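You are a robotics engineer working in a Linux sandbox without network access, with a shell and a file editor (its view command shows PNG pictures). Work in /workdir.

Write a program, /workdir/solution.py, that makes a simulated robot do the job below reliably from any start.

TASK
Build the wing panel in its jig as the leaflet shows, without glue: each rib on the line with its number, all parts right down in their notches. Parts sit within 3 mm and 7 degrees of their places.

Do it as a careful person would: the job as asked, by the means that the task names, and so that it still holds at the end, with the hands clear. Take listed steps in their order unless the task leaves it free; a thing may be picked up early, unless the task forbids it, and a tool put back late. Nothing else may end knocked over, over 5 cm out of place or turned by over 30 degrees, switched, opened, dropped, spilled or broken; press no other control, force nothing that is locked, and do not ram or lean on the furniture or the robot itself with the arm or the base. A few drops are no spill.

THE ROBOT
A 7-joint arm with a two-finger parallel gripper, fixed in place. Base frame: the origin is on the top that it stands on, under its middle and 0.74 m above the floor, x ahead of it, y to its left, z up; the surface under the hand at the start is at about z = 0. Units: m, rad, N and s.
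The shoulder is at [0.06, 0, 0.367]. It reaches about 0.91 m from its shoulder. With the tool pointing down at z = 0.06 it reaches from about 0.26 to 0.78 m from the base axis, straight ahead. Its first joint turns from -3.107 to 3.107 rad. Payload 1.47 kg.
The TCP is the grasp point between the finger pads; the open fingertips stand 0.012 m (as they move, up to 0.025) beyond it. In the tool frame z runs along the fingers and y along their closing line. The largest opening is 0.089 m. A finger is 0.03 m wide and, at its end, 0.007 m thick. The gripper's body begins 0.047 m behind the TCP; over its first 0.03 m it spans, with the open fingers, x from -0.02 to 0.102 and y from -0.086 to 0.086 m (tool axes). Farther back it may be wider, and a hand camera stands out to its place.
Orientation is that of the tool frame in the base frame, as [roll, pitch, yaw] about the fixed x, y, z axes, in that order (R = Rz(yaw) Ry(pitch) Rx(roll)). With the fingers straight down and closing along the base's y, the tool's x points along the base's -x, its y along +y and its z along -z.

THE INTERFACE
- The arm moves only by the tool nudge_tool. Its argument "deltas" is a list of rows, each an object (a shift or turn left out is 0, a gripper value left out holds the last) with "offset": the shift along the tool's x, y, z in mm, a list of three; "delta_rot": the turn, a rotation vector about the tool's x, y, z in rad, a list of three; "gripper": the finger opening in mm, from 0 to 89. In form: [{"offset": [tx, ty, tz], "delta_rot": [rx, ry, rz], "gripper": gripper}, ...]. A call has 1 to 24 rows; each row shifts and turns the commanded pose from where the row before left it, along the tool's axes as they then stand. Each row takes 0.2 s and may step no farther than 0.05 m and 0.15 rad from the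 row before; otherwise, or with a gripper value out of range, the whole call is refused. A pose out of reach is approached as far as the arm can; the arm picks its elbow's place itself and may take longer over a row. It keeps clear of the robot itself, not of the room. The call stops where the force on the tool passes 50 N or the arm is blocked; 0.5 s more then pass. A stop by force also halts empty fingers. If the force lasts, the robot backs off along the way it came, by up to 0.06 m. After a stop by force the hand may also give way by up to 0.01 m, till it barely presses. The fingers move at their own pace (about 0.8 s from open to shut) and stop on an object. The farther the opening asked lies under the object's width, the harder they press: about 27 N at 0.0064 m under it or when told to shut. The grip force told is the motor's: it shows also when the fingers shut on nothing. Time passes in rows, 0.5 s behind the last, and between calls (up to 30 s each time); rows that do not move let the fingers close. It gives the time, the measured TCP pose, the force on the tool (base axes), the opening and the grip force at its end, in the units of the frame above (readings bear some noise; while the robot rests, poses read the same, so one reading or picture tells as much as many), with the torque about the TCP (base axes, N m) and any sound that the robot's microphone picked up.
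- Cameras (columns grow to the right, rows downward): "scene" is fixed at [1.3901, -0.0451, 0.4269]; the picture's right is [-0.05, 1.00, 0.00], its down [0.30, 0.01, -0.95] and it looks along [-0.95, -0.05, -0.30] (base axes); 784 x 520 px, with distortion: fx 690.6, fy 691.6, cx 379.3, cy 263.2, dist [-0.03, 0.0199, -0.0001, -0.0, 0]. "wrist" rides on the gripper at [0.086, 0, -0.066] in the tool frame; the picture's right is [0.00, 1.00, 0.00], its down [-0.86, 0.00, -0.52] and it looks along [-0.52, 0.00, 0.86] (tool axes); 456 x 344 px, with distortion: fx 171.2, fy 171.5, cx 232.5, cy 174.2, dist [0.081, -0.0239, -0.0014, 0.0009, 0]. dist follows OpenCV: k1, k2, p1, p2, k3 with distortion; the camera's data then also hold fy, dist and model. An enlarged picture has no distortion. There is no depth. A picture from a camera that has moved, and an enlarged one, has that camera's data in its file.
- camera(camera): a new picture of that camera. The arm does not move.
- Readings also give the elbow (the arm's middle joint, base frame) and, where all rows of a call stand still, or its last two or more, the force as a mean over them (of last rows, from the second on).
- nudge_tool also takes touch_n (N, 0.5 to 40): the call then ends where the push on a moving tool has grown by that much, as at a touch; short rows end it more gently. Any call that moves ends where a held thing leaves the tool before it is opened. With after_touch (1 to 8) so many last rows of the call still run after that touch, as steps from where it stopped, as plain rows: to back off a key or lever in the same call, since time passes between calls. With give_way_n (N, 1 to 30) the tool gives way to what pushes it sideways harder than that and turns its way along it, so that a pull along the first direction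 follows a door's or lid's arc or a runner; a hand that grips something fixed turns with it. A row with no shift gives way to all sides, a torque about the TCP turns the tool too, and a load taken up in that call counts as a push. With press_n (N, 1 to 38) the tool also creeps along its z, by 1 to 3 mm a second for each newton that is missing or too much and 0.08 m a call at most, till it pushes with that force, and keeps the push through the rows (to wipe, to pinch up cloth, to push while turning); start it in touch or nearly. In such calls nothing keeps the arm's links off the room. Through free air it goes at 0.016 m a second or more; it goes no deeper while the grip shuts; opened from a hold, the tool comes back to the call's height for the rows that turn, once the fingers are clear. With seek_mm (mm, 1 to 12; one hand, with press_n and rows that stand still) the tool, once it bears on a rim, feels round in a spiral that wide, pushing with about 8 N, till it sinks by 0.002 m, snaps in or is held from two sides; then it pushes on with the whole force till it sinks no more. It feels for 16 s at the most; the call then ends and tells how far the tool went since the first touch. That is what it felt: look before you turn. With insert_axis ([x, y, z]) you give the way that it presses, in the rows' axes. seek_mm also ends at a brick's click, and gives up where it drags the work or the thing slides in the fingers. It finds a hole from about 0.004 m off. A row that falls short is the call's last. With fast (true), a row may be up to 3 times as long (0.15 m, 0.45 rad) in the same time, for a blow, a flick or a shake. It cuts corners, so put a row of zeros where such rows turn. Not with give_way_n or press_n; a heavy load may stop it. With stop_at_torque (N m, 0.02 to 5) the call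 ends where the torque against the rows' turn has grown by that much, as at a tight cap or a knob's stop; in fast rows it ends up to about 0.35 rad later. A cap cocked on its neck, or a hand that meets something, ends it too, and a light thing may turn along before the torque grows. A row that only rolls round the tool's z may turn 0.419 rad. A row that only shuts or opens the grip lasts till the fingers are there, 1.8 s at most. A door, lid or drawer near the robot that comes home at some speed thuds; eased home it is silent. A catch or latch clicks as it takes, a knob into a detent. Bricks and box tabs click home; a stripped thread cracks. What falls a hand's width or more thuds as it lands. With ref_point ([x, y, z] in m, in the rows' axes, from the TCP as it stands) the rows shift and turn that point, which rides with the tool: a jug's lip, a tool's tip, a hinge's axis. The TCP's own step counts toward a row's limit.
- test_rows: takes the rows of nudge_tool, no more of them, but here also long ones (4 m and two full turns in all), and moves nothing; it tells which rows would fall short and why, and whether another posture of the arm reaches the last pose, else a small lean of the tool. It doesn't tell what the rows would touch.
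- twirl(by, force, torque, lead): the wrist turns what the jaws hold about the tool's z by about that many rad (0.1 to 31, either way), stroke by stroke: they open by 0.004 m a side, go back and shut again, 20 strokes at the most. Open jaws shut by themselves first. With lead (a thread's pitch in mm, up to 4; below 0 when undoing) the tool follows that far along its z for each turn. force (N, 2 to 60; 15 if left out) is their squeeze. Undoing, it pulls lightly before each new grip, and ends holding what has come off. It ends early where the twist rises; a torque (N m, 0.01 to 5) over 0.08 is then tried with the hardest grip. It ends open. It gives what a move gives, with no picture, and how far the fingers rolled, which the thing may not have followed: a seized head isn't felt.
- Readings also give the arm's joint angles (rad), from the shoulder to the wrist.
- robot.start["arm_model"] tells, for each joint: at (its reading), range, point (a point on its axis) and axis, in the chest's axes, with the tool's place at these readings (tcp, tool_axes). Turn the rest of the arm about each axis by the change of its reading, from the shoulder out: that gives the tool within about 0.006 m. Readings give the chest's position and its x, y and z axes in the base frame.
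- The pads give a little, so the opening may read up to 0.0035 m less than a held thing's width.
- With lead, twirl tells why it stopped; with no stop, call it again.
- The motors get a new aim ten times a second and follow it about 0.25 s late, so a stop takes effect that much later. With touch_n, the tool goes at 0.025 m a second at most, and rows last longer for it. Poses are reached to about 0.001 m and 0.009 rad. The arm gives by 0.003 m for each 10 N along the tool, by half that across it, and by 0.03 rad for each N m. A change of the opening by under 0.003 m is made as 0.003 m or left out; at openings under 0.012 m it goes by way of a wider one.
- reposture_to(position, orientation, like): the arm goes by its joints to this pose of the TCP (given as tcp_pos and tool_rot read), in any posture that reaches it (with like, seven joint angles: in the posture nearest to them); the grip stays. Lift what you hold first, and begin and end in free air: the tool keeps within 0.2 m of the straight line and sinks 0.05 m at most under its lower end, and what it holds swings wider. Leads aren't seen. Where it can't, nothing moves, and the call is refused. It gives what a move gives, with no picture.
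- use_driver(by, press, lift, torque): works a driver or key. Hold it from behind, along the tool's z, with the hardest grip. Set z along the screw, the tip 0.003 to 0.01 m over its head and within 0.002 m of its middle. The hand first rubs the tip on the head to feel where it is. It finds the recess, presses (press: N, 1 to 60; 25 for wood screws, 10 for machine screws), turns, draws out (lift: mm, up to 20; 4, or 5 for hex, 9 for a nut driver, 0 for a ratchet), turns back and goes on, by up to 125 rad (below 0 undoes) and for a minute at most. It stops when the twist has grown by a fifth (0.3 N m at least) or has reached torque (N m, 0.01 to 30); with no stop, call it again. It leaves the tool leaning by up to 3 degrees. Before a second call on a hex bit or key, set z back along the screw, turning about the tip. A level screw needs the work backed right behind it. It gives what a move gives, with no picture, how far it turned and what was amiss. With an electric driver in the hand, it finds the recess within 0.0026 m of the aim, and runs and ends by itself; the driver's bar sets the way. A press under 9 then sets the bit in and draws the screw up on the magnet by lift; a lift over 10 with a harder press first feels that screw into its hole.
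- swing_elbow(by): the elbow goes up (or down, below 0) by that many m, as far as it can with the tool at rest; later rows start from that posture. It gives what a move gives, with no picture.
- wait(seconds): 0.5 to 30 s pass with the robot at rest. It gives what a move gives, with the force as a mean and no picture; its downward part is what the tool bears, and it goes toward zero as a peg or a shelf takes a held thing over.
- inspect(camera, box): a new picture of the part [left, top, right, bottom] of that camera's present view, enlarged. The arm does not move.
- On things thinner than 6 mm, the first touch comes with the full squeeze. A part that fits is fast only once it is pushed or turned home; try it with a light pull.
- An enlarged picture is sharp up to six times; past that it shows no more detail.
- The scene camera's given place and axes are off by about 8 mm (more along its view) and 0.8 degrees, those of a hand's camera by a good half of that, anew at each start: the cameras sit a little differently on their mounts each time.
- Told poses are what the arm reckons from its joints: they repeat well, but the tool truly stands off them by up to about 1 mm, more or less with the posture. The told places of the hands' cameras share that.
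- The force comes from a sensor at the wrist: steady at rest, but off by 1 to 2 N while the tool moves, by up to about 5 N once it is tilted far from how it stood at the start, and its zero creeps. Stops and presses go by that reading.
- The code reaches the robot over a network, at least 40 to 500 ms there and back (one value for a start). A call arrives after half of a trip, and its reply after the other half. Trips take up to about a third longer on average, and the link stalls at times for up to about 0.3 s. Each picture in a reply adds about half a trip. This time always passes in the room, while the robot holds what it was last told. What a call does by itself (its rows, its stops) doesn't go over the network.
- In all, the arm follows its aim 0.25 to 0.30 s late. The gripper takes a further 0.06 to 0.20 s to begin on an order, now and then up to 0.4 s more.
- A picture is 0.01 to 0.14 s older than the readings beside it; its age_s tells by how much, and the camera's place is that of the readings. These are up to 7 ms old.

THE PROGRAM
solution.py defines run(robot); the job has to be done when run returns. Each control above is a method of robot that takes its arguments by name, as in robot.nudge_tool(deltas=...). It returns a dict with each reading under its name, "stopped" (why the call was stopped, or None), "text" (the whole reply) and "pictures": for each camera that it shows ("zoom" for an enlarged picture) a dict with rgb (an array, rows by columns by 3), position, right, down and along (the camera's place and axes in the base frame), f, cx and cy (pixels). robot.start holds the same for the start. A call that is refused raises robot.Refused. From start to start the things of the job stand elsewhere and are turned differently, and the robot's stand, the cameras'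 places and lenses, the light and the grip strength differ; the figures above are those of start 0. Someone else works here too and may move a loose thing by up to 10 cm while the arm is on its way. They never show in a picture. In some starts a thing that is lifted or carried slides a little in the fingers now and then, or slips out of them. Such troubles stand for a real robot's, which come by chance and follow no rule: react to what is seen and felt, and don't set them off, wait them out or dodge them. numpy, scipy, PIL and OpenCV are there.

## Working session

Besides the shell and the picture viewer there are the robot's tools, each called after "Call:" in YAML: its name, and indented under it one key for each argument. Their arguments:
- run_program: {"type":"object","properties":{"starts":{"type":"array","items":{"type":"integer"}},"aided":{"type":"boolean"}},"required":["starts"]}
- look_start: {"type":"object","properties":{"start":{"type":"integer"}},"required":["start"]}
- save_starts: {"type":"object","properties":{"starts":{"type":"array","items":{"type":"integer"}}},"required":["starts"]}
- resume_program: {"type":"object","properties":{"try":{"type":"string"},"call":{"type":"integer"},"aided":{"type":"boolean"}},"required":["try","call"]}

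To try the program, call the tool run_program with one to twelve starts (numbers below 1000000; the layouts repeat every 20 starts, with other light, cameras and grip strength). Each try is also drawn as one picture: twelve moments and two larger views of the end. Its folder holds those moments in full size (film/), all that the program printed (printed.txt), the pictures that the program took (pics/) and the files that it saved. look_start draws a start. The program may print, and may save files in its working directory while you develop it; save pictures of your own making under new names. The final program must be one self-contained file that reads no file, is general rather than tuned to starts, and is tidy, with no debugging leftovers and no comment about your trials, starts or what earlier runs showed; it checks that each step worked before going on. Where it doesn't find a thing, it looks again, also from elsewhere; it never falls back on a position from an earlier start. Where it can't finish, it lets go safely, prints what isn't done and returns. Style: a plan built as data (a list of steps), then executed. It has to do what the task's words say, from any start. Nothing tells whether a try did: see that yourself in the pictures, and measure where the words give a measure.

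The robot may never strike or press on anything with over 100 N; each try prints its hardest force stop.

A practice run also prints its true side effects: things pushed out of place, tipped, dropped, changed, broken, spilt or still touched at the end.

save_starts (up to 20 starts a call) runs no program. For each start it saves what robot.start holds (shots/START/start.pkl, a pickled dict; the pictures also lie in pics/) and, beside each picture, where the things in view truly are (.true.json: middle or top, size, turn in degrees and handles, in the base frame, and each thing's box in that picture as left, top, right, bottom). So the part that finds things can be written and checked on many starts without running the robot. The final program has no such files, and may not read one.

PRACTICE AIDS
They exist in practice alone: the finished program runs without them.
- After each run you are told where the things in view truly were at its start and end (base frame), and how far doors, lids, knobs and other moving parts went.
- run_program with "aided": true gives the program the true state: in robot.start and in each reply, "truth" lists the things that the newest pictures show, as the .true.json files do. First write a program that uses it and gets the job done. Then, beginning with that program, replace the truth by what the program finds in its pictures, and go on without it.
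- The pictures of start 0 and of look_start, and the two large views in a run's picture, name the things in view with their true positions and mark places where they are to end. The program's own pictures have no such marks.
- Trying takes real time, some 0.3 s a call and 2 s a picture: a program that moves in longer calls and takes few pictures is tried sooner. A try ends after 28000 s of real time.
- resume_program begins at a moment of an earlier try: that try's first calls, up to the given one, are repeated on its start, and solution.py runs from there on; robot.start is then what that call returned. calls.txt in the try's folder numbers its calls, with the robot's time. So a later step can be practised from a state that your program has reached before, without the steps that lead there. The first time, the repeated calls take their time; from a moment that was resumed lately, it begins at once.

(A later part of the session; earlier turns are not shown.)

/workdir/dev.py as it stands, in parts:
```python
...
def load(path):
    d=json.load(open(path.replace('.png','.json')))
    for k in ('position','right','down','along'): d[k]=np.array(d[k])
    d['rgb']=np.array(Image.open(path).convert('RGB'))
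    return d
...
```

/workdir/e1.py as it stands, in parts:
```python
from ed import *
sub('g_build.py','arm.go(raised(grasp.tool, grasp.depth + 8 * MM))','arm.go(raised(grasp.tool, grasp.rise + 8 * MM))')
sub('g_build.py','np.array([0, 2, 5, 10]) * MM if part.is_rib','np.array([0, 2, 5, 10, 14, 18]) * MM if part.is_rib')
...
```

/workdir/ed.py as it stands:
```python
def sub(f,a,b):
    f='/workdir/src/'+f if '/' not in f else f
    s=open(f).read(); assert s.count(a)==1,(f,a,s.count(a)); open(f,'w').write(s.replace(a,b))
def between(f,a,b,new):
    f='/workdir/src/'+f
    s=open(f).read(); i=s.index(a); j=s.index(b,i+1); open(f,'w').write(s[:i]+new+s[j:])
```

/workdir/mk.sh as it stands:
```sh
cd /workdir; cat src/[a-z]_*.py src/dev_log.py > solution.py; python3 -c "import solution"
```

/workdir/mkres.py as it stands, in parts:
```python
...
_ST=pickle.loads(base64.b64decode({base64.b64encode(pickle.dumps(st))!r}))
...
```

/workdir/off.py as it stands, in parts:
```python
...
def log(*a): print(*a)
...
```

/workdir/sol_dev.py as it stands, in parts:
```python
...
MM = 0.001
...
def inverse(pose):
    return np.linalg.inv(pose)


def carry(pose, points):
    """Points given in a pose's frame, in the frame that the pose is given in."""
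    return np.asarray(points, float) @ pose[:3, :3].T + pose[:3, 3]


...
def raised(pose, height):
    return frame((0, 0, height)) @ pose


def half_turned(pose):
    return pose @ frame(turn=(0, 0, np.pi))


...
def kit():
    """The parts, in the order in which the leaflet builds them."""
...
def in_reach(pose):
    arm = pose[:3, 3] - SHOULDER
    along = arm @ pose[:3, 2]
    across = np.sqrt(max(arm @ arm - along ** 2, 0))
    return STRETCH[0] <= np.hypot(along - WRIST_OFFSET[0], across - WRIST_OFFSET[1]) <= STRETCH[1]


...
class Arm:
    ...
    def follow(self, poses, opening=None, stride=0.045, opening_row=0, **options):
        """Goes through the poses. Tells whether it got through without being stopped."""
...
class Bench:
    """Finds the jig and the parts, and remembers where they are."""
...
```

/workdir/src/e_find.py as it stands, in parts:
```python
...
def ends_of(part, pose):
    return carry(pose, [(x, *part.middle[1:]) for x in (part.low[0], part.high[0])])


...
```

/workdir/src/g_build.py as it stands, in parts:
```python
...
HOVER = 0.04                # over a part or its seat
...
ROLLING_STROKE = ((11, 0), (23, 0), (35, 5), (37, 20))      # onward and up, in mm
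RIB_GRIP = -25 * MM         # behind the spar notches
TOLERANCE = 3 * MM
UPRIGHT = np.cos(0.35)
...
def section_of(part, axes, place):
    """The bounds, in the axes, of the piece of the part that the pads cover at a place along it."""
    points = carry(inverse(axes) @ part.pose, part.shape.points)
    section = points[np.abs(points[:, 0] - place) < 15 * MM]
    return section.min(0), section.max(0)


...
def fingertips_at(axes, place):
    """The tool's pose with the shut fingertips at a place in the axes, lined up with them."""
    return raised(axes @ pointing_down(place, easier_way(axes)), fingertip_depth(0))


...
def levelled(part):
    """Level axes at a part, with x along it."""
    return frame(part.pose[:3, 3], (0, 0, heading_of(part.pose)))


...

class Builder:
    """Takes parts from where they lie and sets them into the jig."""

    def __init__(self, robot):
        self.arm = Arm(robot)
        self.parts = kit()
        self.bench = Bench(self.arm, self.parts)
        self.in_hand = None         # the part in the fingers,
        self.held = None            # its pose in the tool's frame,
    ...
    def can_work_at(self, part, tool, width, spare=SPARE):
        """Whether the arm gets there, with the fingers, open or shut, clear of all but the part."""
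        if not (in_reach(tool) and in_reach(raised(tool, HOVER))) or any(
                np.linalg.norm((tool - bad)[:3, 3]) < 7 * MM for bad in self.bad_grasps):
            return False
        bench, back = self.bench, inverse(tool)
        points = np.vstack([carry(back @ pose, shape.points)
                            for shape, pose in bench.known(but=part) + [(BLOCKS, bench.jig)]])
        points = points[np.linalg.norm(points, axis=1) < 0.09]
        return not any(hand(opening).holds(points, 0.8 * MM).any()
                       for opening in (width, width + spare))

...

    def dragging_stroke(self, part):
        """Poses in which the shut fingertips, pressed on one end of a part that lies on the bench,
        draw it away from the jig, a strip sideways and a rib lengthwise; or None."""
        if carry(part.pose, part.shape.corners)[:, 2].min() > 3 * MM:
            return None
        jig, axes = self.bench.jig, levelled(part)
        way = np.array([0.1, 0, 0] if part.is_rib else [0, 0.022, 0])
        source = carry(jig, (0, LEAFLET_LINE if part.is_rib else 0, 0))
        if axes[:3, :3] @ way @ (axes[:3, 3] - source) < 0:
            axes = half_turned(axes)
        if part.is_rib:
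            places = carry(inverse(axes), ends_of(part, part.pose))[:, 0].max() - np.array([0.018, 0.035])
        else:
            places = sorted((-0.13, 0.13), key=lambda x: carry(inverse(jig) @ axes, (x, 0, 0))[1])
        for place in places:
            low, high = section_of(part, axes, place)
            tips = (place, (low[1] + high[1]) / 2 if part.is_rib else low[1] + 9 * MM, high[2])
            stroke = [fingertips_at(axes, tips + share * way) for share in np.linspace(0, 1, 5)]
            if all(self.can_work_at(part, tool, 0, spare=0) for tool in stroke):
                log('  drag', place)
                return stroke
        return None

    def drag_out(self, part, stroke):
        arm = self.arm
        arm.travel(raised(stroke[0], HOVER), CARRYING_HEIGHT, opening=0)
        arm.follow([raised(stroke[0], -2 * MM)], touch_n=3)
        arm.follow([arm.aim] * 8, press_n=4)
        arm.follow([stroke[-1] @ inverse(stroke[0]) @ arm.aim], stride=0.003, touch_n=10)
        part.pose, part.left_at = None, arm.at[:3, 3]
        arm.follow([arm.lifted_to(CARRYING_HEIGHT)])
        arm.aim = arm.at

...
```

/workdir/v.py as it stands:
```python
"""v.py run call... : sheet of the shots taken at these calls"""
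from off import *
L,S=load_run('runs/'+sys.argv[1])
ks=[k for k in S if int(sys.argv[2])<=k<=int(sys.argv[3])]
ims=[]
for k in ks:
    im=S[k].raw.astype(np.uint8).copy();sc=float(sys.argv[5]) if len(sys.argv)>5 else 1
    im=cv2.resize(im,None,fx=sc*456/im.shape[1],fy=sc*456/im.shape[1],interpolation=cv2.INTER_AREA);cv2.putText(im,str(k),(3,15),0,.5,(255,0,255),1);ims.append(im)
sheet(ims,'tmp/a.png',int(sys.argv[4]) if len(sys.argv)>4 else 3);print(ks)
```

```bash
cd /workdir && cat > t35.py <<'E'
from off import *
np.set_printoptions(suppress=True,linewidth=200,precision=3)
L=pickle.load(open('runs/039_start11/log.pkl','rb'));J=L['jig'];P=kit()
for p in P: p.pose=L['parts'][p.name]
b=Builder.__new__(Builder);b.parts=P;b.bench=Bench(None,P);b.bench.jig=J;b.bad_grasps=[]
cw=b.can_work_at
def c(part,tool,w,spare=0):
    r=cw(part,tool,w,spare);print(carry(inverse(J),tool[:3,3]),in_reach(tool),in_reach(raised(tool,HOVER)),r);return r
b.can_work_at=c
print(b.dragging_stroke(P[6]) is not None)
E
python3 t35.py
```

```text
[-0.199 -0.044  0.017] True True False
[-0.199 -0.027  0.017] True True False
False
```

```bash
cd /workdir && cat > e2.py <<'E'
from ed import *
sub('g_build.py','''        for place in places:
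            low, high = section_of(part, axes, place)
            tips = (place, (low[1] + high[1]) / 2 if part.is_rib else low[1] + 9 * MM, high[2])
''','''        for aside, place in itertools.product(np.array([0, 3, -3, 6, -6]) * MM, places):
            low, high = section_of(part, axes, place)
            tips = (place, aside + ((low[1] + high[1]) / 2 if part.is_rib else low[1] + 9 * MM), high[2])
''')
E
python3 e2.py; python3 t35.py; python3 mkres.py runs/037_start11 6 2 && python3 -c "import solution"
```

```text
[-0.199 -0.044  0.017] True True False
[-0.199 -0.027  0.017] True True False
[-0.196 -0.043  0.017] True True False
[-0.196 -0.026  0.017] True True False
[-0.202 -0.044  0.017] True True True
[-0.201 -0.069  0.017] True True True
[-0.199 -0.094  0.017] True True True
[-0.198 -0.119  0.017] True True True
[-0.197 -0.144  0.017] True True True
  drag 0.023399473518208636
True
```

Call:
resume_program:
  try: "037_start11"
  call: 446

```text
start 11: the program ran to its end; ended at 996 s after 181 calls; force stops 0; side effects: none; picture: runs/040_start11/film.png
truly, at the start (base frame, m): leading edge middle [0.636, -0.032, 0.019], turned 132.0 degrees; trailing edge middle [0.556, -0.104, 0.018], turned 132.0 degrees; spruce spar middle [0.609, -0.056, 0.016], turned 132.0 degrees; spruce spar middle [0.583, -0.08, 0.016], turned 132.0 degrees; wing rib middle [0.682, -0.389, 0.019], turned 135.0 degrees; wing rib middle [0.28, 0.004, 0.019], turned 127.0 degrees; wing rib middle [0.71, -0.409, 0.019], turned 135.0 degrees; wing rib middle [0.64, -0.334, 0.019], turned 135.0 degrees; wing rib middle [0.246, 0.064, 0.019], turned 127.0 degrees; wing rib middle [0.668, -0.354, 0.019], turned 135.0 degrees; wing rib middle [0.312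, -0.014, 0.019], turned 127.0 degrees; wing rib middle [0.273, 0.042, 0.019], turned 127.0 degrees; stick rest middle [0.596, -0.068, 0.006], turned 132.0 degrees; rib holder middle [0.282, 0.027, 0.007], turned 127.0 degrees
truly, at the end (base frame, m): leading edge middle [0.511, -0.146, 0.019], turned 135.0 degrees; trailing edge middle [0.414, -0.243, 0.018], turned 127.0 degrees; spruce spar middle [0.609, -0.056, 0.016], turned 132.0 degrees; spruce spar middle [0.481, -0.177, 0.016], turned 135.0 degrees; wing rib middle [0.559, -0.306, 0.025], turned 135.0 degrees; wing rib middle [0.531, -0.274, 0.025], turned 135.0 degrees; wing rib middle [0.504, -0.243, 0.025], turned 135.0 degrees; wing rib middle [0.475, -0.211, 0.025], turned 135.0 degrees; wing rib middle [0.246, 0.064, 0.019], turned 127.0 degrees; wing rib middle [0.767, -0.26, 0.019], turned 118.0 degrees; wing rib middle [0.312, -0.015, 0.019], turned 127.0 degrees; wing rib middle [0.273, 0.042, 0.019], turned 127.0 degrees; leaflet middle [0.249, -0.394, 0.133], turned 131.0 degrees; stick rest middle [0.596, -0.068, 0.006], turned 132.0 degrees; rib holder middle [0.282, 0.027, 0.007], turned 127.0 degrees; glue bottle middle [0.439, -0.65, 0.088], turned 155.0 degrees
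Trying to seat the rib 4: the fingers met something on their way to the rib 4.
Trying to seat the rib 4: the fingers met something on their way to the rib 4.
The wing panel is built.
```

```bash
cd /workdir && cut -c1-170 runs/040_start11/log.txt | head -60
```

```text
[1] rib 3
[6]        | rib 3 14585 0.96 0.88 [ 0. -0.  1.] 45
[6]   refit rib 3 [1.   1.   0.86] [ 1.  -0.1  0.5 -2.9 -1.2 -1.9]
[6]   misfit 1.1
[6] rib 4
[10]        | rib 4 -4802 0.00 0.00 [-0.  0.  1.] 45
[10]   refit rib 4 [0. 0.] [ 0.  0.  0. -0. -0.  0.]
[18]        | rib 4 8386 0.92 0.90 [-0. -1. -0.] 48 | rib 5 8297 0.88 0.87 [-0.01 -1.   -0.01] 47 | rib 5 7545 0.47 0.50 [-0.01 -0.71 -0.7 ] 48
[18]   identify [ 0.621 -0.323  0.018] rib 4 0.9
[18]   misfit 198.3
[18]   roll -90 [-200.    7.  -10.]
[18]   drag 0.023399850709520404
[20]     ~ nudge_tool stopped in row 1: the force on the tool changed by as much as was asked; the commanded pose now lies on the row's line, as far along as the tool got
[30]   neighbour rib 6 0.03 0.3 [ 8.8  4.7 -0.  -7.6 -0.   8. ]
[30]        | rib 6 3569 0.96 0.96 [-0. -0.  1.] 46 | rib 8 3596 0.97 0.95 [-0.02 -0.    1.  ] 46 | rib 7 3593 0.97 0.94 [-0.01 -0.    1.  ] 46
[30]   identify [ 0.734 -0.28   0.018] rib 6 0.96
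[35]        | rib 4 -13455 0.00 0.03 [ 0.01 -0.02  1.  ] 50
[35]   refit rib 4 [0. 0. 0.] [ -0.7   4.1  -0.3 -21.8  -7.   89.9]
[43]        | rib 4 8343 0.89 0.89 [-0. -1.  0.] 52 | rib 5 8208 0.88 0.88 [-0.01 -1.   -0.01] 51 | rib 4 7651 0.47 0.45 [ 0.01 -0.74 -0.68] 52
[43]   identify [ 0.625 -0.322  0.018] rib 4 0.89
[43]   misfit 204.6
[43]   roll -90 [-201.    5.  -10.]
[43]   any grasp 0.002 [-0.078  0.     0.15   0.2  ]
[47]   hover 1.0 [ 0.5  1.   0.5 -0.   0.2  2.4]
[49]     ~ nudge_tool stopped in row 7: the force on the tool changed by as much as was asked; the commanded pose now lies on the row's line, as far along as the tool got
[49]   ease [ 0.5 -0.5  4.6] [-0.4  0.2  1.7]
[50]   ease [ 0.9 -0.7  4.4] [-0.6 -0.6  3.2]
[52] TROUBLE the fingers met something on their way to the rib 4
[53] rib 4
[57]        | rib 4 9113 0.91 0.92 [-0. -1. -0.] 52
[57]   refit rib 4 [0.84 0.98] [-0.1  0.1  0.1 -2.6 -0.1 -0.5]
[57]   misfit 204.5
[57]   roll -90 [-201.    5.  -10.]
[57]   any grasp 0.002 [-0.083  0.     0.3    0.2  ]
[61]   hover 0.94 [0.7 0.4 0.3 0.  0.2 3.1]
[63]     ~ nudge_tool stopped in row 7: the force on the tool changed by as much as was asked; the commanded pose now lies on the row's line, as far along as the tool got
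[63]   ease [ 0.7 -0.1  4.8] [-0.6  0.1  1.3]
[64]   ease [ 0.9 -0.2  4.5] [-0.1 -0.2  3.6]
[66] TROUBLE the fingers met something on their way to the rib 4
[67] rib 4
[71]        | rib 4 9206 0.91 0.91 [-0. -1. -0.] 52
[71]   refit rib 4 [0.83 0.98] [ 0.3  0.1 -0.  -1.3  0.   0.3]
[71]   misfit 204.5
[71]   roll -90 [-201.    5.  -10.]
[71]   drag 0.023399876369881296
[73]     ~ nudge_tool stopped in row 1: the force on the tool changed by as much as was asked; the commanded pose now lies on the row's line, as far along as the tool got
[83]        | rib 4 8635 0.89 0.91 [-0. -1. -0.] 54 | rib 5 8522 0.86 0.88 [-0.01 -1.   -0.01] 54 | rib 6 8330 0.85 0.84 [-0.02 -1.   -0.  ] 53
[83]   identify [ 0.678 -0.26   0.018] rib 4 0.89
[87]   neighbour rib 6 0.05 0.4 [   0.8   -3.6    0.   -11.9   -0.  -333. ]
[87]        | rib 5 2133 0.95 0.97 [-0.   -0.01  1.  ] 27 | rib 7 2119 0.95 0.97 [-0.01 -0.01  1.  ] 27 | rib 8 2119 0.95 0.97 [-0.01 -0.01  1.  ] 28
[87]   identify [ 0.771 -0.259  0.018] rib 5 0.95
[87]   misfit 226.8
[87]   roll -90 [-197.  -74.   -9.]
[87]   any grasp 0.0 [-0.023  0.    -0.15   0.   ]
[91]   hover 0.93 [-0.2  0.5  0.  -0.   0.6  1.2]
[95]   ease [ 0.1 -0.1  1.8] [0.1 0.2 0.3]
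[96]   ease [-0.1  0.1 -0.8] [0.3 0.2 0. ]
[97]   ease [ 0.3 -0.2 -1. ] [-1.   0.3  3. ]
[98]   ease [ 0.5 -0.4 -1.1] [-2.7  1.   5.2]
[101]   shut 0.0249 [ 0.3  1.  -0.6 -2.7  0.  -7.6] [-1.   0.9  4.1]
```

```bash
cd /workdir && python3 v.py 040_start11 16 90 4 0.85; sed -n 17,26p runs/040_start11/calls.txt; python3 - <<'E'
import pickle,numpy as np
np.set_printoptions(suppress=True,linewidth=200,precision=3)
L=pickle.load(open('runs/040_start11/log.pkl','rb'));J=np.linalg.inv(L['jig'])
for e in L['elb']:
    if 18<e[0]<26 or 71<e[0]<79: print(e[0],(J@np.r_[e[1:4],1])[:3],np.array(e[14:17]),e[17])
E
```

```text
[16, 18, 26, 28, 30, 32, 34, 35, 37, 39, 41, 43, 45, 47, 55, 57, 59, 61, 69, 71, 79, 81, 83, 85, 87, 89]
17 26.0 s inspect
18 27.6 s nudge_tool
19 27.6 s inspect
20 29.0 s inspect
21 31.2 s nudge_tool
22 31.3 s inspect
23 33.3 s nudge_tool
24 33.4 s inspect
25 33.6 s inspect
26 35.2 s nudge_tool
19 [-0.202 -0.045  0.058] [-0.5  0.5 -0.4] 0.0
20 [-0.202 -0.045  0.017] [-0.1  0.1  1.6] 0.0
21 [-0.203 -0.045  0.017] [-1.2  0.7  3.9] 0.0
22 [-0.2   -0.114  0.017] [-1.  -0.5  3.7] 0.0
23 [-0.199 -0.142  0.017] [-1.4 -0.8  3.8] 0.0
24 [-0.197 -0.143  0.075] [-0.2  0.4 -0.6] 0.0
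25 [-0.187 -0.147  0.306] [-0.5  0.3 -0.2] 0.0
72 [-0.201 -0.046  0.056] [-0.5  0.7 -0.4] 0.0
73 [-0.201 -0.046  0.016] [-0.3  0.3  0.1] 0.0
74 [-0.201 -0.047  0.016] [-0.6  0.   4. ] 0.0
75 [-0.193 -0.115  0.016] [-2.3 -1.7  5.9] 0.0
76 [-0.19  -0.144  0.016] [-1.8 -1.5  5.6] 0.0
77 [-0.188 -0.144  0.074] [-0.2  0.4 -0.6] 0.0
78 [-0.181 -0.152  0.306] [-0.2  0.6 -0.7] 0.0
```

View /workdir/tmp/a.png

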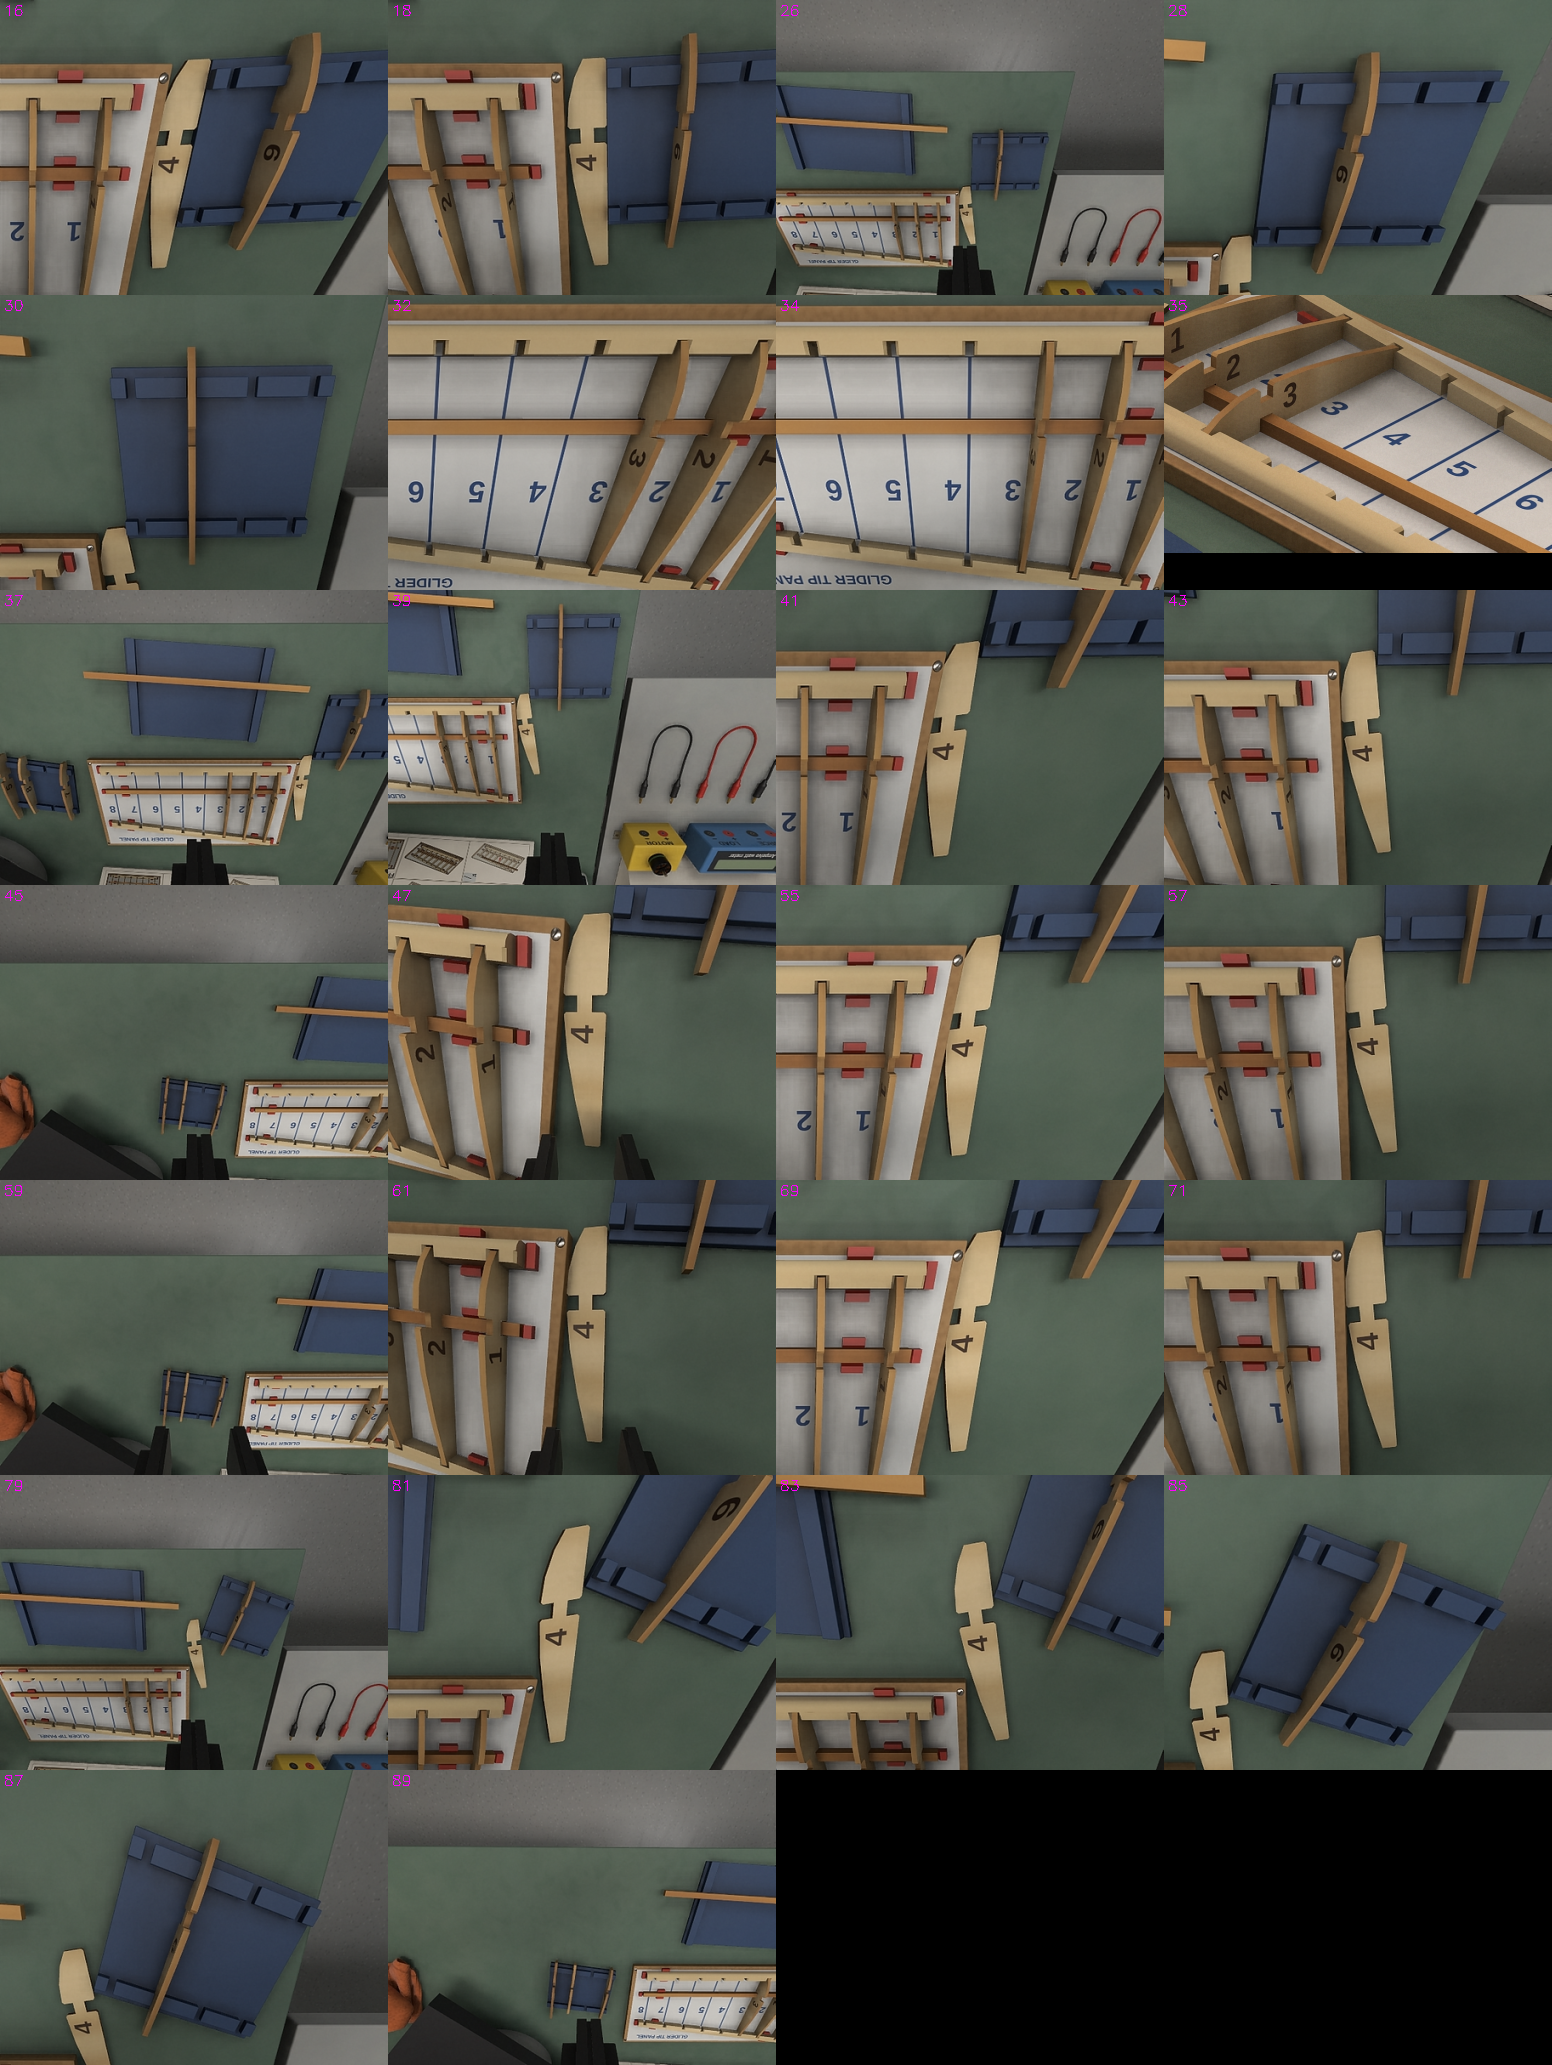

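```bash
cd /workdir && cat > e2.py <<'E'
from ed import *
between('g_build.py','    def dragging_stroke(','    def drag_out(','''    def dragging_stroke(self, part):
        """Poses in which the shut fingertips, pressed on one end of a part that lies on the bench,
        draw it away from the jig and then back a little, to leave room on both sides; or None."""
        if carry(part.pose, part.shape.corners)[:, 2].min() > 3 * MM:
            return None
        jig, axes = self.bench.jig, levelled(part)
        if axes[:3, 1] @ (axes - jig)[:3, 3] < 0:
            axes = half_turned(axes)
        ends = sorted(ends_of(part, part.pose), key=lambda end: end @ jig[:3, 1], reverse=part.is_rib)
        for inner, end in itertools.product((9 * MM, 12 * MM), carry(inverse(axes), ends)[:, 0]):
            place = end - np.sign(end) * 0.1 * part.length
            low, high = section_of(part, axes, place)
            stroke = [fingertips_at(axes, (place, low[1] + inner + far, high[2])) for far in DRAGGING_STROKE]
            if all(self.can_work_at(part, tool, 0, spare=0) for tool in stroke):
                log('  drag', place)
                return stroke
        return None

''')
sub('g_build.py','arm.follow([stroke[-1] @ inverse(stroke[0]) @ arm.aim]','arm.follow([tool @ inverse(stroke[0]) @ arm.aim for tool in stroke[1:]]')
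sub('g_build.py','RIB_GRIP = ','DRAGGING_STROKE = (0, 36 * MM, 20 * MM)\nRIB_GRIP = ')
sub('g_build.py','< 7 * MM for bad in','< 13 * MM for bad in')
E
python3 e2.py; python3 t35.py; python3 mkres.py runs/037_start11 6 2 && python3 -c "import solution"
```

```text
[-0.207  0.062  0.017] True True True
[-0.243  0.06   0.017] True True False
[-0.196 -0.048  0.017] True True False
[-0.21   0.061  0.017] True True True
[-0.246  0.06   0.017] True True False
[-0.199 -0.048  0.017] True True False
False
```

Call:
resume_program:
  try: "037_start11"
  call: 446

```text
start 11: the program ran to its end; ended at 815 s after 55 calls; force stops 0; side effects: none; picture: runs/041_start11/film.png
truly, at the start (base frame, m): leading edge middle [0.636, -0.032, 0.019], turned 132.0 degrees; trailing edge middle [0.556, -0.104, 0.018], turned 132.0 degrees; spruce spar middle [0.609, -0.056, 0.016], turned 132.0 degrees; spruce spar middle [0.583, -0.08, 0.016], turned 132.0 degrees; wing rib middle [0.682, -0.389, 0.019], turned 135.0 degrees; wing rib middle [0.28, 0.004, 0.019], turned 127.0 degrees; wing rib middle [0.71, -0.409, 0.019], turned 135.0 degrees; wing rib middle [0.64, -0.334, 0.019], turned 135.0 degrees; wing rib middle [0.246, 0.064, 0.019], turned 127.0 degrees; wing rib middle [0.668, -0.354, 0.019], turned 135.0 degrees; wing rib middle [0.312, -0.014, 0.019], turned 127.0 degrees; wing rib middle [0.273, 0.042, 0.019], turned 127.0 degrees; stick rest middle [0.596, -0.068, 0.006], turned 132.0 degrees; rib holder middle [0.282, 0.027, 0.007], turned 127.0 degrees
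truly, at the end (base frame, m): leading edge middle [0.511, -0.146, 0.019], turned 135.0 degrees; trailing edge middle [0.414, -0.243, 0.018], turned 127.0 degrees; spruce spar middle [0.609, -0.056, 0.016], turned 132.0 degrees; spruce spar middle [0.482, -0.177, 0.016], turned 135.0 degrees; wing rib middle [0.559, -0.306, 0.025], turned 135.0 degrees; wing rib middle [0.531, -0.274, 0.025], turned 135.0 degrees; wing rib middle [0.505, -0.242, 0.025], turned 135.0 degrees; wing rib middle [0.618, -0.323, 0.002], turned -23.0 degrees; wing rib middle [0.246, 0.064, 0.019], turned 127.0 degrees; wing rib middle [0.669, -0.352, 0.019], turned 137.0 degrees; wing rib middle [0.312, -0.015, 0.019], turned 127.0 degrees; wing rib middle [0.273, 0.042, 0.019], turned 127.0 degrees; rib holder middle [0.684, -0.361, 0.007], turned 137.0 degrees; black banana plug middle [0.702, -0.553, 0.006], turned 135.0 degrees; black test lead middle [0.781, -0.518, 0.003]; stick rest middle [0.596, -0.068, 0.006], turned 132.0 degrees
Trying to seat the rib 4: the fingers cannot get at the rib 4.
Trying to seat the rib 4: the fingers cannot get at the rib 4.
Trying to seat the rib 4: the fingers cannot get at the rib 4.
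Trying to seat the rib 4: the fingers cannot get at the rib 4.
Trying to seat the rib 4: the fingers cannot get at the rib 4.
Trying to seat the rib 4: the fingers cannot get at the rib 4.
Trying to seat the rib 4: the fingers cannot get at the rib 4.
Trying to seat the rib 4: the fingers cannot get at the rib 4.
Not done: seat the rib 4; look the panel over.
```

```bash
cd /workdir && grep -v "ease\||" runs/041_start11/log.txt | cut -c1-130 | head -50;  python3 v.py 041_start11 16 60 4 0.7
```

```text
[1] rib 3
[6]   refit rib 3 [1.   1.   0.91] [ 0.9 -0.1  0.5 -3.4 -1.4 -1.9]
[6]   misfit 1.1
[6] rib 4
[10]   refit rib 4 [0. 0.] [ 0.  0.  0. -0. -0.  0.]
[18]   identify [ 0.622 -0.323  0.018] rib 4 0.9
[18]   misfit 198.6
[18]   roll -90 [-201.    7.  -10.]
[18] TROUBLE the fingers cannot get at the rib 4
[19] rib 4
[23]   refit rib 4 [0.84 0.98] [-0.2 -0.2  0.1 -1.   0.1  0.1]
[23]   misfit 198.5
[23]   roll -90 [-201.    7.  -10.]
[23] TROUBLE the fingers cannot get at the rib 4
[24] rib 4
[28]   refit rib 4 [0.84 0.98] [ 0.   0.1  0.  -3.   0.3  1.1]
[28]   misfit 198.4
[28]   roll -90 [-201.    7.  -10.]
[28] TROUBLE the fingers cannot get at the rib 4
[29] rib 4
[33]   refit rib 4 [0.92 0.98] [ 0.1 -0.6  0.1  2.4 -0.4 -4. ]
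[33]   misfit 198.4
[33]   roll -90 [-200.    7.  -10.]
[33] TROUBLE the fingers cannot get at the rib 4
[34] rib 4
[38]   refit rib 4 [0.88 0.98] [-0.1  0.2 -0.   0.1  0.2  1.7]
[38]   misfit 198.4
[38]   roll -90 [-200.    7.  -10.]
[38] TROUBLE the fingers cannot get at the rib 4
[39] rib 4
[43]   refit rib 4 [0.83 0.98] [-0.1  0.1 -0.1 -2.  -0.2  0.9]
[43]   misfit 198.5
[43]   roll -90 [-201.    7.  -10.]
[43] TROUBLE the fingers cannot get at the rib 4
[44] rib 4
[48]   refit rib 4 [0.79 0.98] [ 0.2  0.4  0.  -3.2  0.5  2.5]
[48]   misfit 198.4
[48]   roll -91 [-200.    7.  -10.]
[48] TROUBLE the fingers cannot get at the rib 4
[49] rib 4
[53]   refit rib 4 [0.8  0.98] [-0.  -0.4 -0.3 -0.4 -0.2 -1.6]
[53]   misfit 198.7
[53]   roll -91 [-201.    7.  -10.]
[53] TROUBLE the fingers cannot get at the rib 4
[16, 18, 21, 23, 26, 28, 31, 33, 36, 38, 41, 43, 46, 48, 51, 53]
```

View /workdir/tmp/a.png

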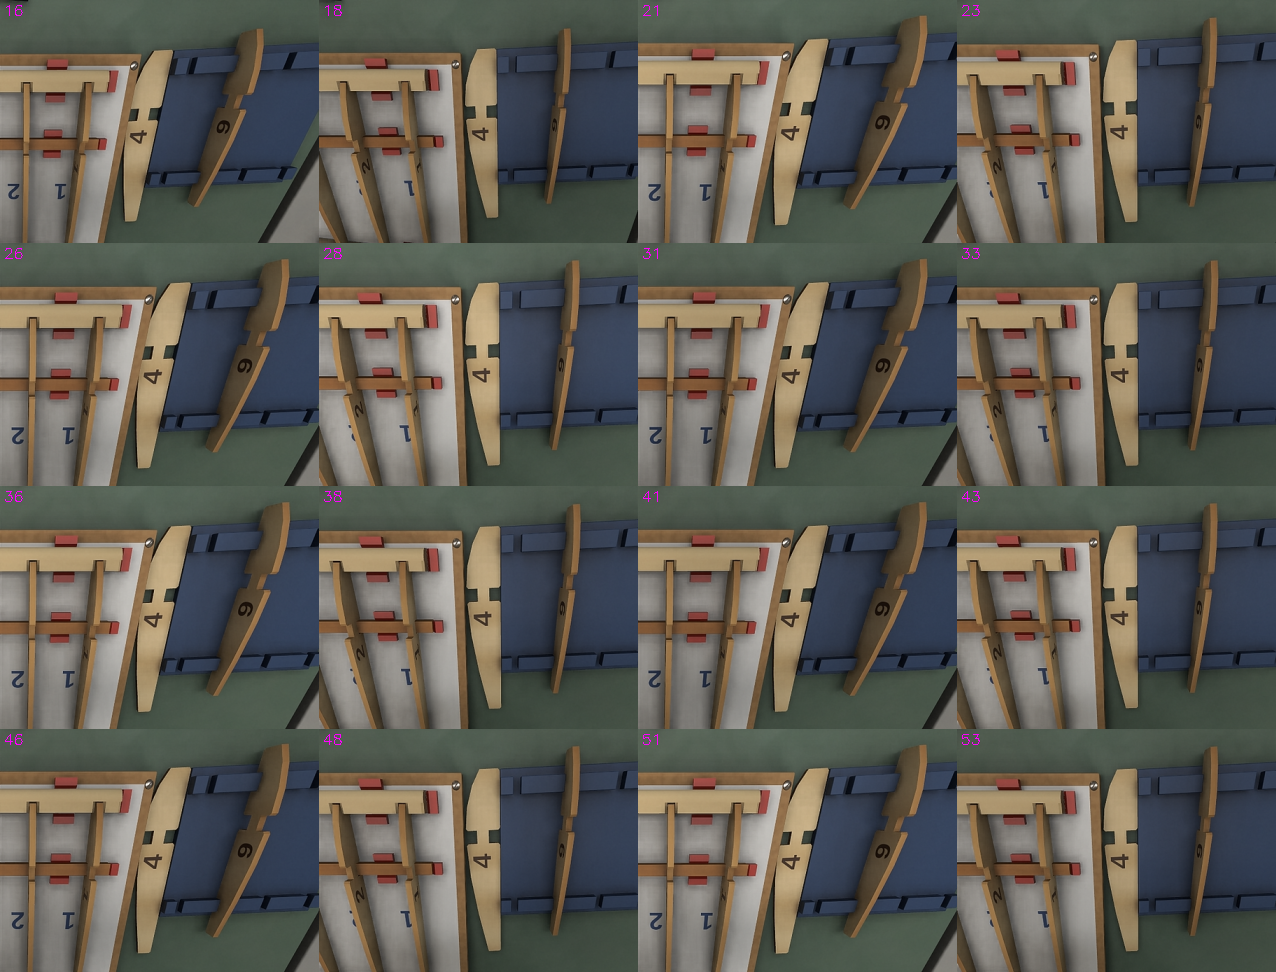

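```bash
cd /workdir && cat > e2.py <<'E'
from ed import *
sub('g_build.py','''            if all(self.can_work_at(part, tool, 0, spare=0) for tool in stroke):
                log('  drag\'''','''            if all(self.can_work_at(part, tool, 0, spare=0) for tool in (stroke[0], stroke[-1])):
                log('  drag\'''')
E
python3 e2.py; python3 t35.py; python3 mkres.py runs/037_start11 6 2 && python3 -c "import solution"
```

```text
[-0.207  0.062  0.017] True True True
[-0.227  0.061  0.017] True True True
  drag 0.08206184998481975
True
```

Call:
resume_program:
  try: "037_start11"
  call: 446

```text
start 11: the program ran to its end; ended at 968 s after 144 calls; force stops 0; side effects: none; picture: runs/042_start11/film.png
truly, at the start (base frame, m): leading edge middle [0.636, -0.032, 0.019], turned 132.0 degrees; trailing edge middle [0.556, -0.104, 0.018], turned 132.0 degrees; spruce spar middle [0.609, -0.056, 0.016], turned 132.0 degrees; spruce spar middle [0.583, -0.08, 0.016], turned 132.0 degrees; wing rib middle [0.682, -0.389, 0.019], turned 135.0 degrees; wing rib middle [0.28, 0.004, 0.019], turned 127.0 degrees; wing rib middle [0.71, -0.409, 0.019], turned 135.0 degrees; wing rib middle [0.64, -0.334, 0.019], turned 135.0 degrees; wing rib middle [0.246, 0.064, 0.019], turned 127.0 degrees; wing rib middle [0.668, -0.354, 0.019], turned 135.0 degrees; wing rib middle [0.312, -0.014, 0.019], turned 127.0 degrees; wing rib middle [0.273, 0.042, 0.019], turned 127.0 degrees; stick rest middle [0.596, -0.068, 0.006], turned 132.0 degrees; rib holder middle [0.282, 0.027, 0.007], turned 127.0 degrees
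truly, at the end (base frame, m): leading edge middle [0.511, -0.146, 0.019], turned 135.0 degrees; trailing edge middle [0.414, -0.243, 0.018], turned 127.0 degrees; spruce spar middle [0.609, -0.056, 0.016], turned 132.0 degrees; spruce spar middle [0.482, -0.177, 0.016], turned 135.0 degrees; wing rib middle [0.559, -0.306, 0.025], turned 135.0 degrees; wing rib middle [0.531, -0.274, 0.025], turned 135.0 degrees; wing rib middle [0.505, -0.242, 0.025], turned 135.0 degrees; wing rib middle [0.631, -0.331, 0.002], turned -21.0 degrees; wing rib middle [0.246, 0.064, 0.019], turned 127.0 degrees; wing rib middle [0.699, -0.375, 0.019], turned 134.0 degrees; wing rib middle [0.312, -0.015, 0.019], turned 127.0 degrees; wing rib middle [0.273, 0.042, 0.019], turned 127.0 degrees; rib holder middle [0.714, -0.385, 0.007], turned 134.0 degrees; black banana plug middle [0.702, -0.553, 0.006], turned 135.0 degrees; black test lead middle [0.781, -0.518, 0.003]; black banana plug middle [0.746, -0.597, 0.006], turned 135.0 degrees
Trying to seat the rib 4: the fingers did not close on the rib 4.
Trying to seat the rib 4: stopped in row 3: the held thing left the tool; the commanded pose is now the measured one.
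Trying to seat the rib 4: the fingers cannot get at the rib 4.
Trying to seat the rib 4: the fingers cannot get at the rib 4.
Trying to seat the rib 4: the fingers cannot get at the rib 4.
Trying to seat the rib 4: the fingers cannot get at the rib 4.
Trying to seat the rib 4: the fingers did not close on the rib 4.
Trying to seat the rib 4: the fingers met something on their way to the rib 4.
Not done: seat the rib 4; look the panel over.
```

```bash
cd /workdir && grep -v "ease\||" runs/042_start11/log.txt | cut -c1-110 | head -40;  python3 v.py 042_start11 16 50 4 0.7
```

```text
[1] rib 3
[6]   refit rib 3 [1.   1.   0.97] [ 0.9 -0.2  0.3 -3.6 -1.2 -2.2]
[6]   misfit 1.0
[6] rib 4
[10]   refit rib 4 [0. 0.] [ 0.  0.  0. -0. -0.  0.]
[18]   identify [ 0.622 -0.322  0.018] rib 4 0.9
[18]   misfit 198.3
[18]   roll -90 [-200.    7.  -10.]
[18]   drag 0.08206161976070328
[22]     ~ nudge_tool stopped in row 7: the force on the tool changed by as much as was asked; the commanded p
[29]   neighbour rib 6 0.07 0.95 [ 2.9 -7.8  0.  -1.8 -0.  75.8]
[29]   identify [ 0.677 -0.358  0.018] rib 6 0.96
[33]   identify [ 0.627 -0.33   0.018] rib 4 0.89
[33]   misfit 210.7
[33]   roll -90 [-210.    7.  -10.]
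[33]   any grasp 0.0 [-0.068  0.     0.45   0.   ]
[37]   hover 0.94 [ 0.4 -0.5  0.1  0.   0.1  1.5]
[39]     ~ nudge_tool stopped in row 5: the force on the tool changed by as much as was asked; the commanded p
[43]   shut 0.0 [ 1.1  0.8 -4.  -3.  -0.   5.4] [-0.4  0.   2.1]
[45] TROUBLE the fingers did not close on the rib 4
[46] rib 4
[50]   refit rib 4 [0.74 0.98] [  2.1   0.    8.2  -3.5 -52.6   0.8]
[50]   misfit 207.6
[50]   roll -91 [-204.    6.  -10.]
[50]   any grasp 0.0 [-0.083  0.     0.45   0.   ]
[54]   hover 0.94 [ 0.7 -0.5 -0.   0.   0.1  0.6]
[61]   shut 0.0119 [-0.5 -0.3 -0.9  2.7 -3.  -2.2] [-0.7  0.3  2.6]
[62]     ~ nudge_tool stopped in row 3: the held thing left the tool; the commanded pose is now the measured o
[62] TROUBLE stopped in row 3: the held thing left the tool; the commanded pose is now the measured one
[63] rib 4
[69]   identify [ 0.623 -0.323  0.018] rib 4 0.87
[69]   misfit 199.7
[69]   roll -90 [-202.    4.  -10.]
[69] TROUBLE the fingers cannot get at the rib 4
[70] rib 4
[74]   refit rib 4 [0.83 0.98] [-0.  -0.1 -0.3 -2.7  0.9  2.4]
[74]   misfit 199.9
[74]   roll -90 [-202.    4.  -10.]
[74] TROUBLE the fingers cannot get at the rib 4
[75] rib 4
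[16, 18, 25, 27, 29, 31, 33, 35, 37, 48, 50]
```

View /workdir/tmp/a.png

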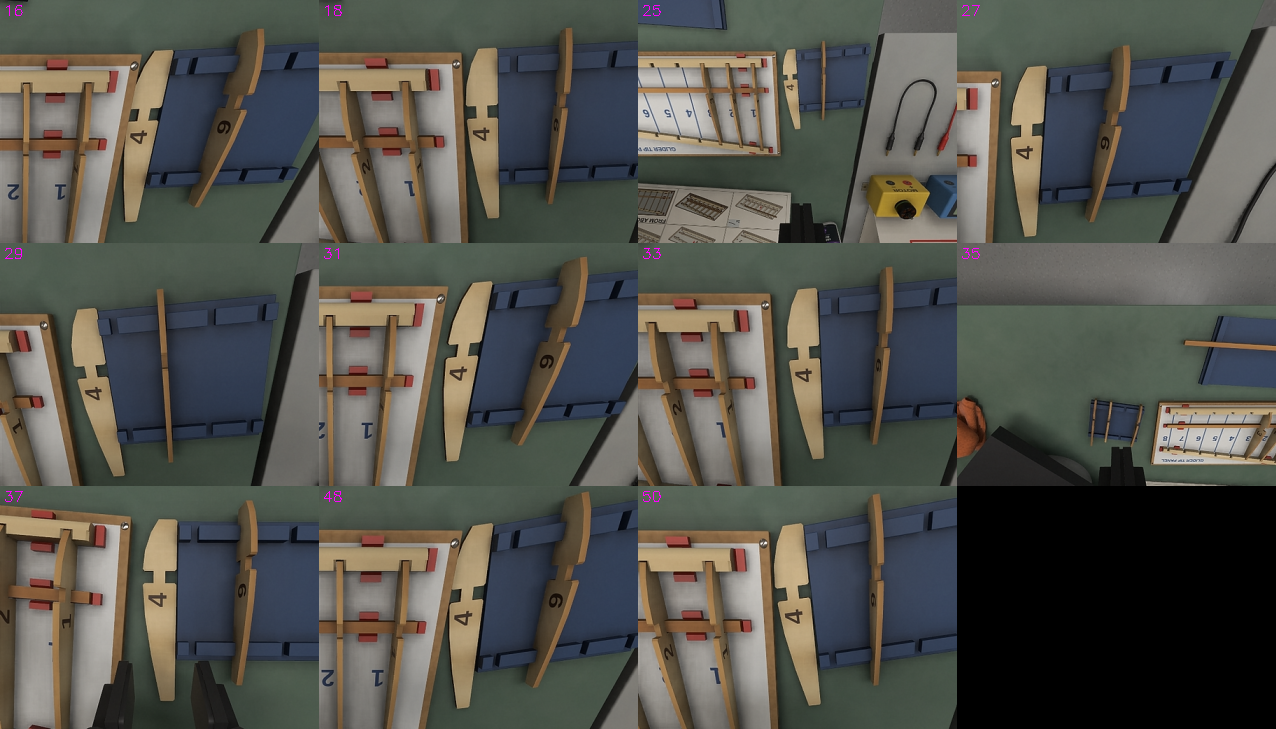

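```bash
cd /workdir && python3 - <<'E'
import pickle,glob,json,numpy as np
np.set_printoptions(suppress=True,linewidth=200,precision=0)
seen=set()
for f in sorted(glob.glob('runs/01[5-8]_start*/log.pkl')+glob.glob('runs/032_start*/log.pkl')):
    n=int(f.split('start')[1].split('/')[0])%20
    if n in seen: continue
    L=pickle.load(open(f,'rb'))
    if L.get('jig') is None: continue
    seen.add(n);J=np.linalg.inv(L['jig'])
    out=[]
    for cam in ('scene','wrist'):
        d=json.load(open(f'shots/{n}/pics/000_{cam}.true.json'));d=d if isinstance(d,list) else d['things']
        for t in d:
            if 'holder' in t['name'] and cam=='scene': out.append(f"{(J@np.r_[t['middle'],1])[:2]*1000} {np.array(t['size'])*1000} {t.get('turn',t.get('turn_deg'))}")
    print(n,*out)
E
```

```text
Traceback (most recent call last):
  File "<stdin>", line 14, in <module>
KeyError: 'middle'
```

```bash
cd /workdir && python3 - <<'E'
import pickle,glob,json,numpy as np
np.set_printoptions(suppress=True,linewidth=200,precision=0)
seen=set()
d=json.load(open(f'shots/1/pics/000_scene.true.json'));d=d if isinstance(d,list) else d['things']
print([t for t in d if 'holder' in t['name']][:1])
for f in sorted(glob.glob('runs/01[5-8]_start*/log.pkl')+glob.glob('runs/032_start*/log.pkl')):
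    n=int(f.split('start')[1].split('/')[0])%20
    if n in seen: continue
    L=pickle.load(open(f,'rb'))
    if L.get('jig') is None: continue
    seen.add(n);J=np.linalg.inv(L['jig'])
    out=[]
    d=json.load(open(f'shots/{n}/pics/000_scene.true.json'));d=d if isinstance(d,list) else d['things']
    for t in d:
        if 'holder' in t['name']:
            k=[k for k in t if 'mid' in k or 'cent' in k or 'pos' in k][0]
            out.append(f"{(J@np.r_[t[k],1])[:2]*1000} {[v for k,v in t.items() if 'turn' in k or 'yaw' in k]}")
    print(n,*out)
E
```

```text
[{'name': 'rib holder', 'centre': [0.222, 0.046, 0.007], 'size': [0.124, 0.102, 0.013], 'yaw': 105.0, 'tilt': 0, 'foot_top_z': [0.0, 0.013], 'box': [331, 231, 401, 262]}]
9 [-268.   31.] [134.0] [ 255. -116.] [113.0]
1 [290.  27.] [105.0]
11 [284.  -4.] [127.0]
12 [270. -73.] [110.0] [-274.   -0.] [133.0]
13 [-274.  -11.] [135.0]
15 [293.  24.] [102.0]
16 [-269.  -26.] [141.0]
17 [325.  18.] [136.0]
18 [294.  58.] [115.0] [-274.   -4.] [132.0]
19 [ 272. -108.] [125.0]
0
2
3 [276. -83.] [139.0]
4 [308. -66.] [145.0]
5 [-267.  -10.] [135.0]
6 [274. -12.] [133.0]
7 [317. -15.] [106.0]
8 [289.  45.] [131.0]
10 [314. -29.] [132.0]
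14
```

```bash
cd /workdir && cat > e2.py <<'E'
from ed import *
between('g_build.py','    def dragging_stroke(','    def drag_out(','''    def dragging_stroke(self, part):
        """Poses in which the shut fingertips, pressed on a part that lies on the bench, draw it out
        of the gap beside the board; or None."""
        if carry(part.pose, part.shape.corners)[:, 2].min() > 3 * MM:
            return None
        for axes, place, shifts in ways_to_drag(part, self.bench.jig):
            low, high = section_of(part, axes, place)
            for inner in np.array([9, 12, 15]) * MM:
                stroke = [fingertips_at(axes, np.array([place, low[1] + inner, high[2]]) + shift)
                          for shift in np.array([(0, 0, 0), *shifts]) * MM]
                if all(self.can_work_at(part, tool, 0, spare=0) for tool in (stroke[0], stroke[-1])):
                    log('  drag', place, shifts)
                    return stroke
        return None

''')
sub('g_build.py','DRAGGING_STROKE = (0, 36 * MM, 20 * MM)\n','')
sub('g_build.py','''class Builder:''','''def ways_to_drag(part, jig):
    """Yields level axes with y away from the jig, a place along the part, and shifts in mm.

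    A rib beside its holder is drawn lengthwise, where the holder is low. Otherwise one end is
    drawn aside and back a little, which leaves room on both of its sides.
    """
    axes = levelled(part)
    if axes[:3, 1] @ (axes - jig)[:3, 3] < 0:
        axes = half_turned(axes)
    ends = carry(inverse(axes), sorted(ends_of(part, part.pose), key=jig[:3, 1].dot))[:, 0]
    if part.is_rib and part.home is not None and abs(axes[:3, 0] @ part.home[:3, 0]) > 0.9:
        forward = np.sign(ends[0])
        place = carry(inverse(axes) @ part.home, (HOLDER_MIDDLE, 0, 0))[0] - 18 * MM * forward
        if min(ends) < place < max(ends):
            yield axes, place, [(36 * forward, 0, 0)]
    for end in ends:
        yield axes, end - np.sign(end) * 0.1 * part.length, [(0, 30, 0), (0, 20, 0)]


class Builder:''')
sub('g_build.py','TOLERANCE = 3','HOLDER_MIDDLE = -8 * MM\nTOLERANCE = 3')
E
python3 e2.py; cat > tmp/pre.py <<'E'
def prelude(b):
    for p in b.parts: p.home=_ST['parts'][p.name]
E
python3 mkres.py runs/037_start11 6 2 tmp/pre.py && python3 -c "import solution"
```

```text
(no output)
```

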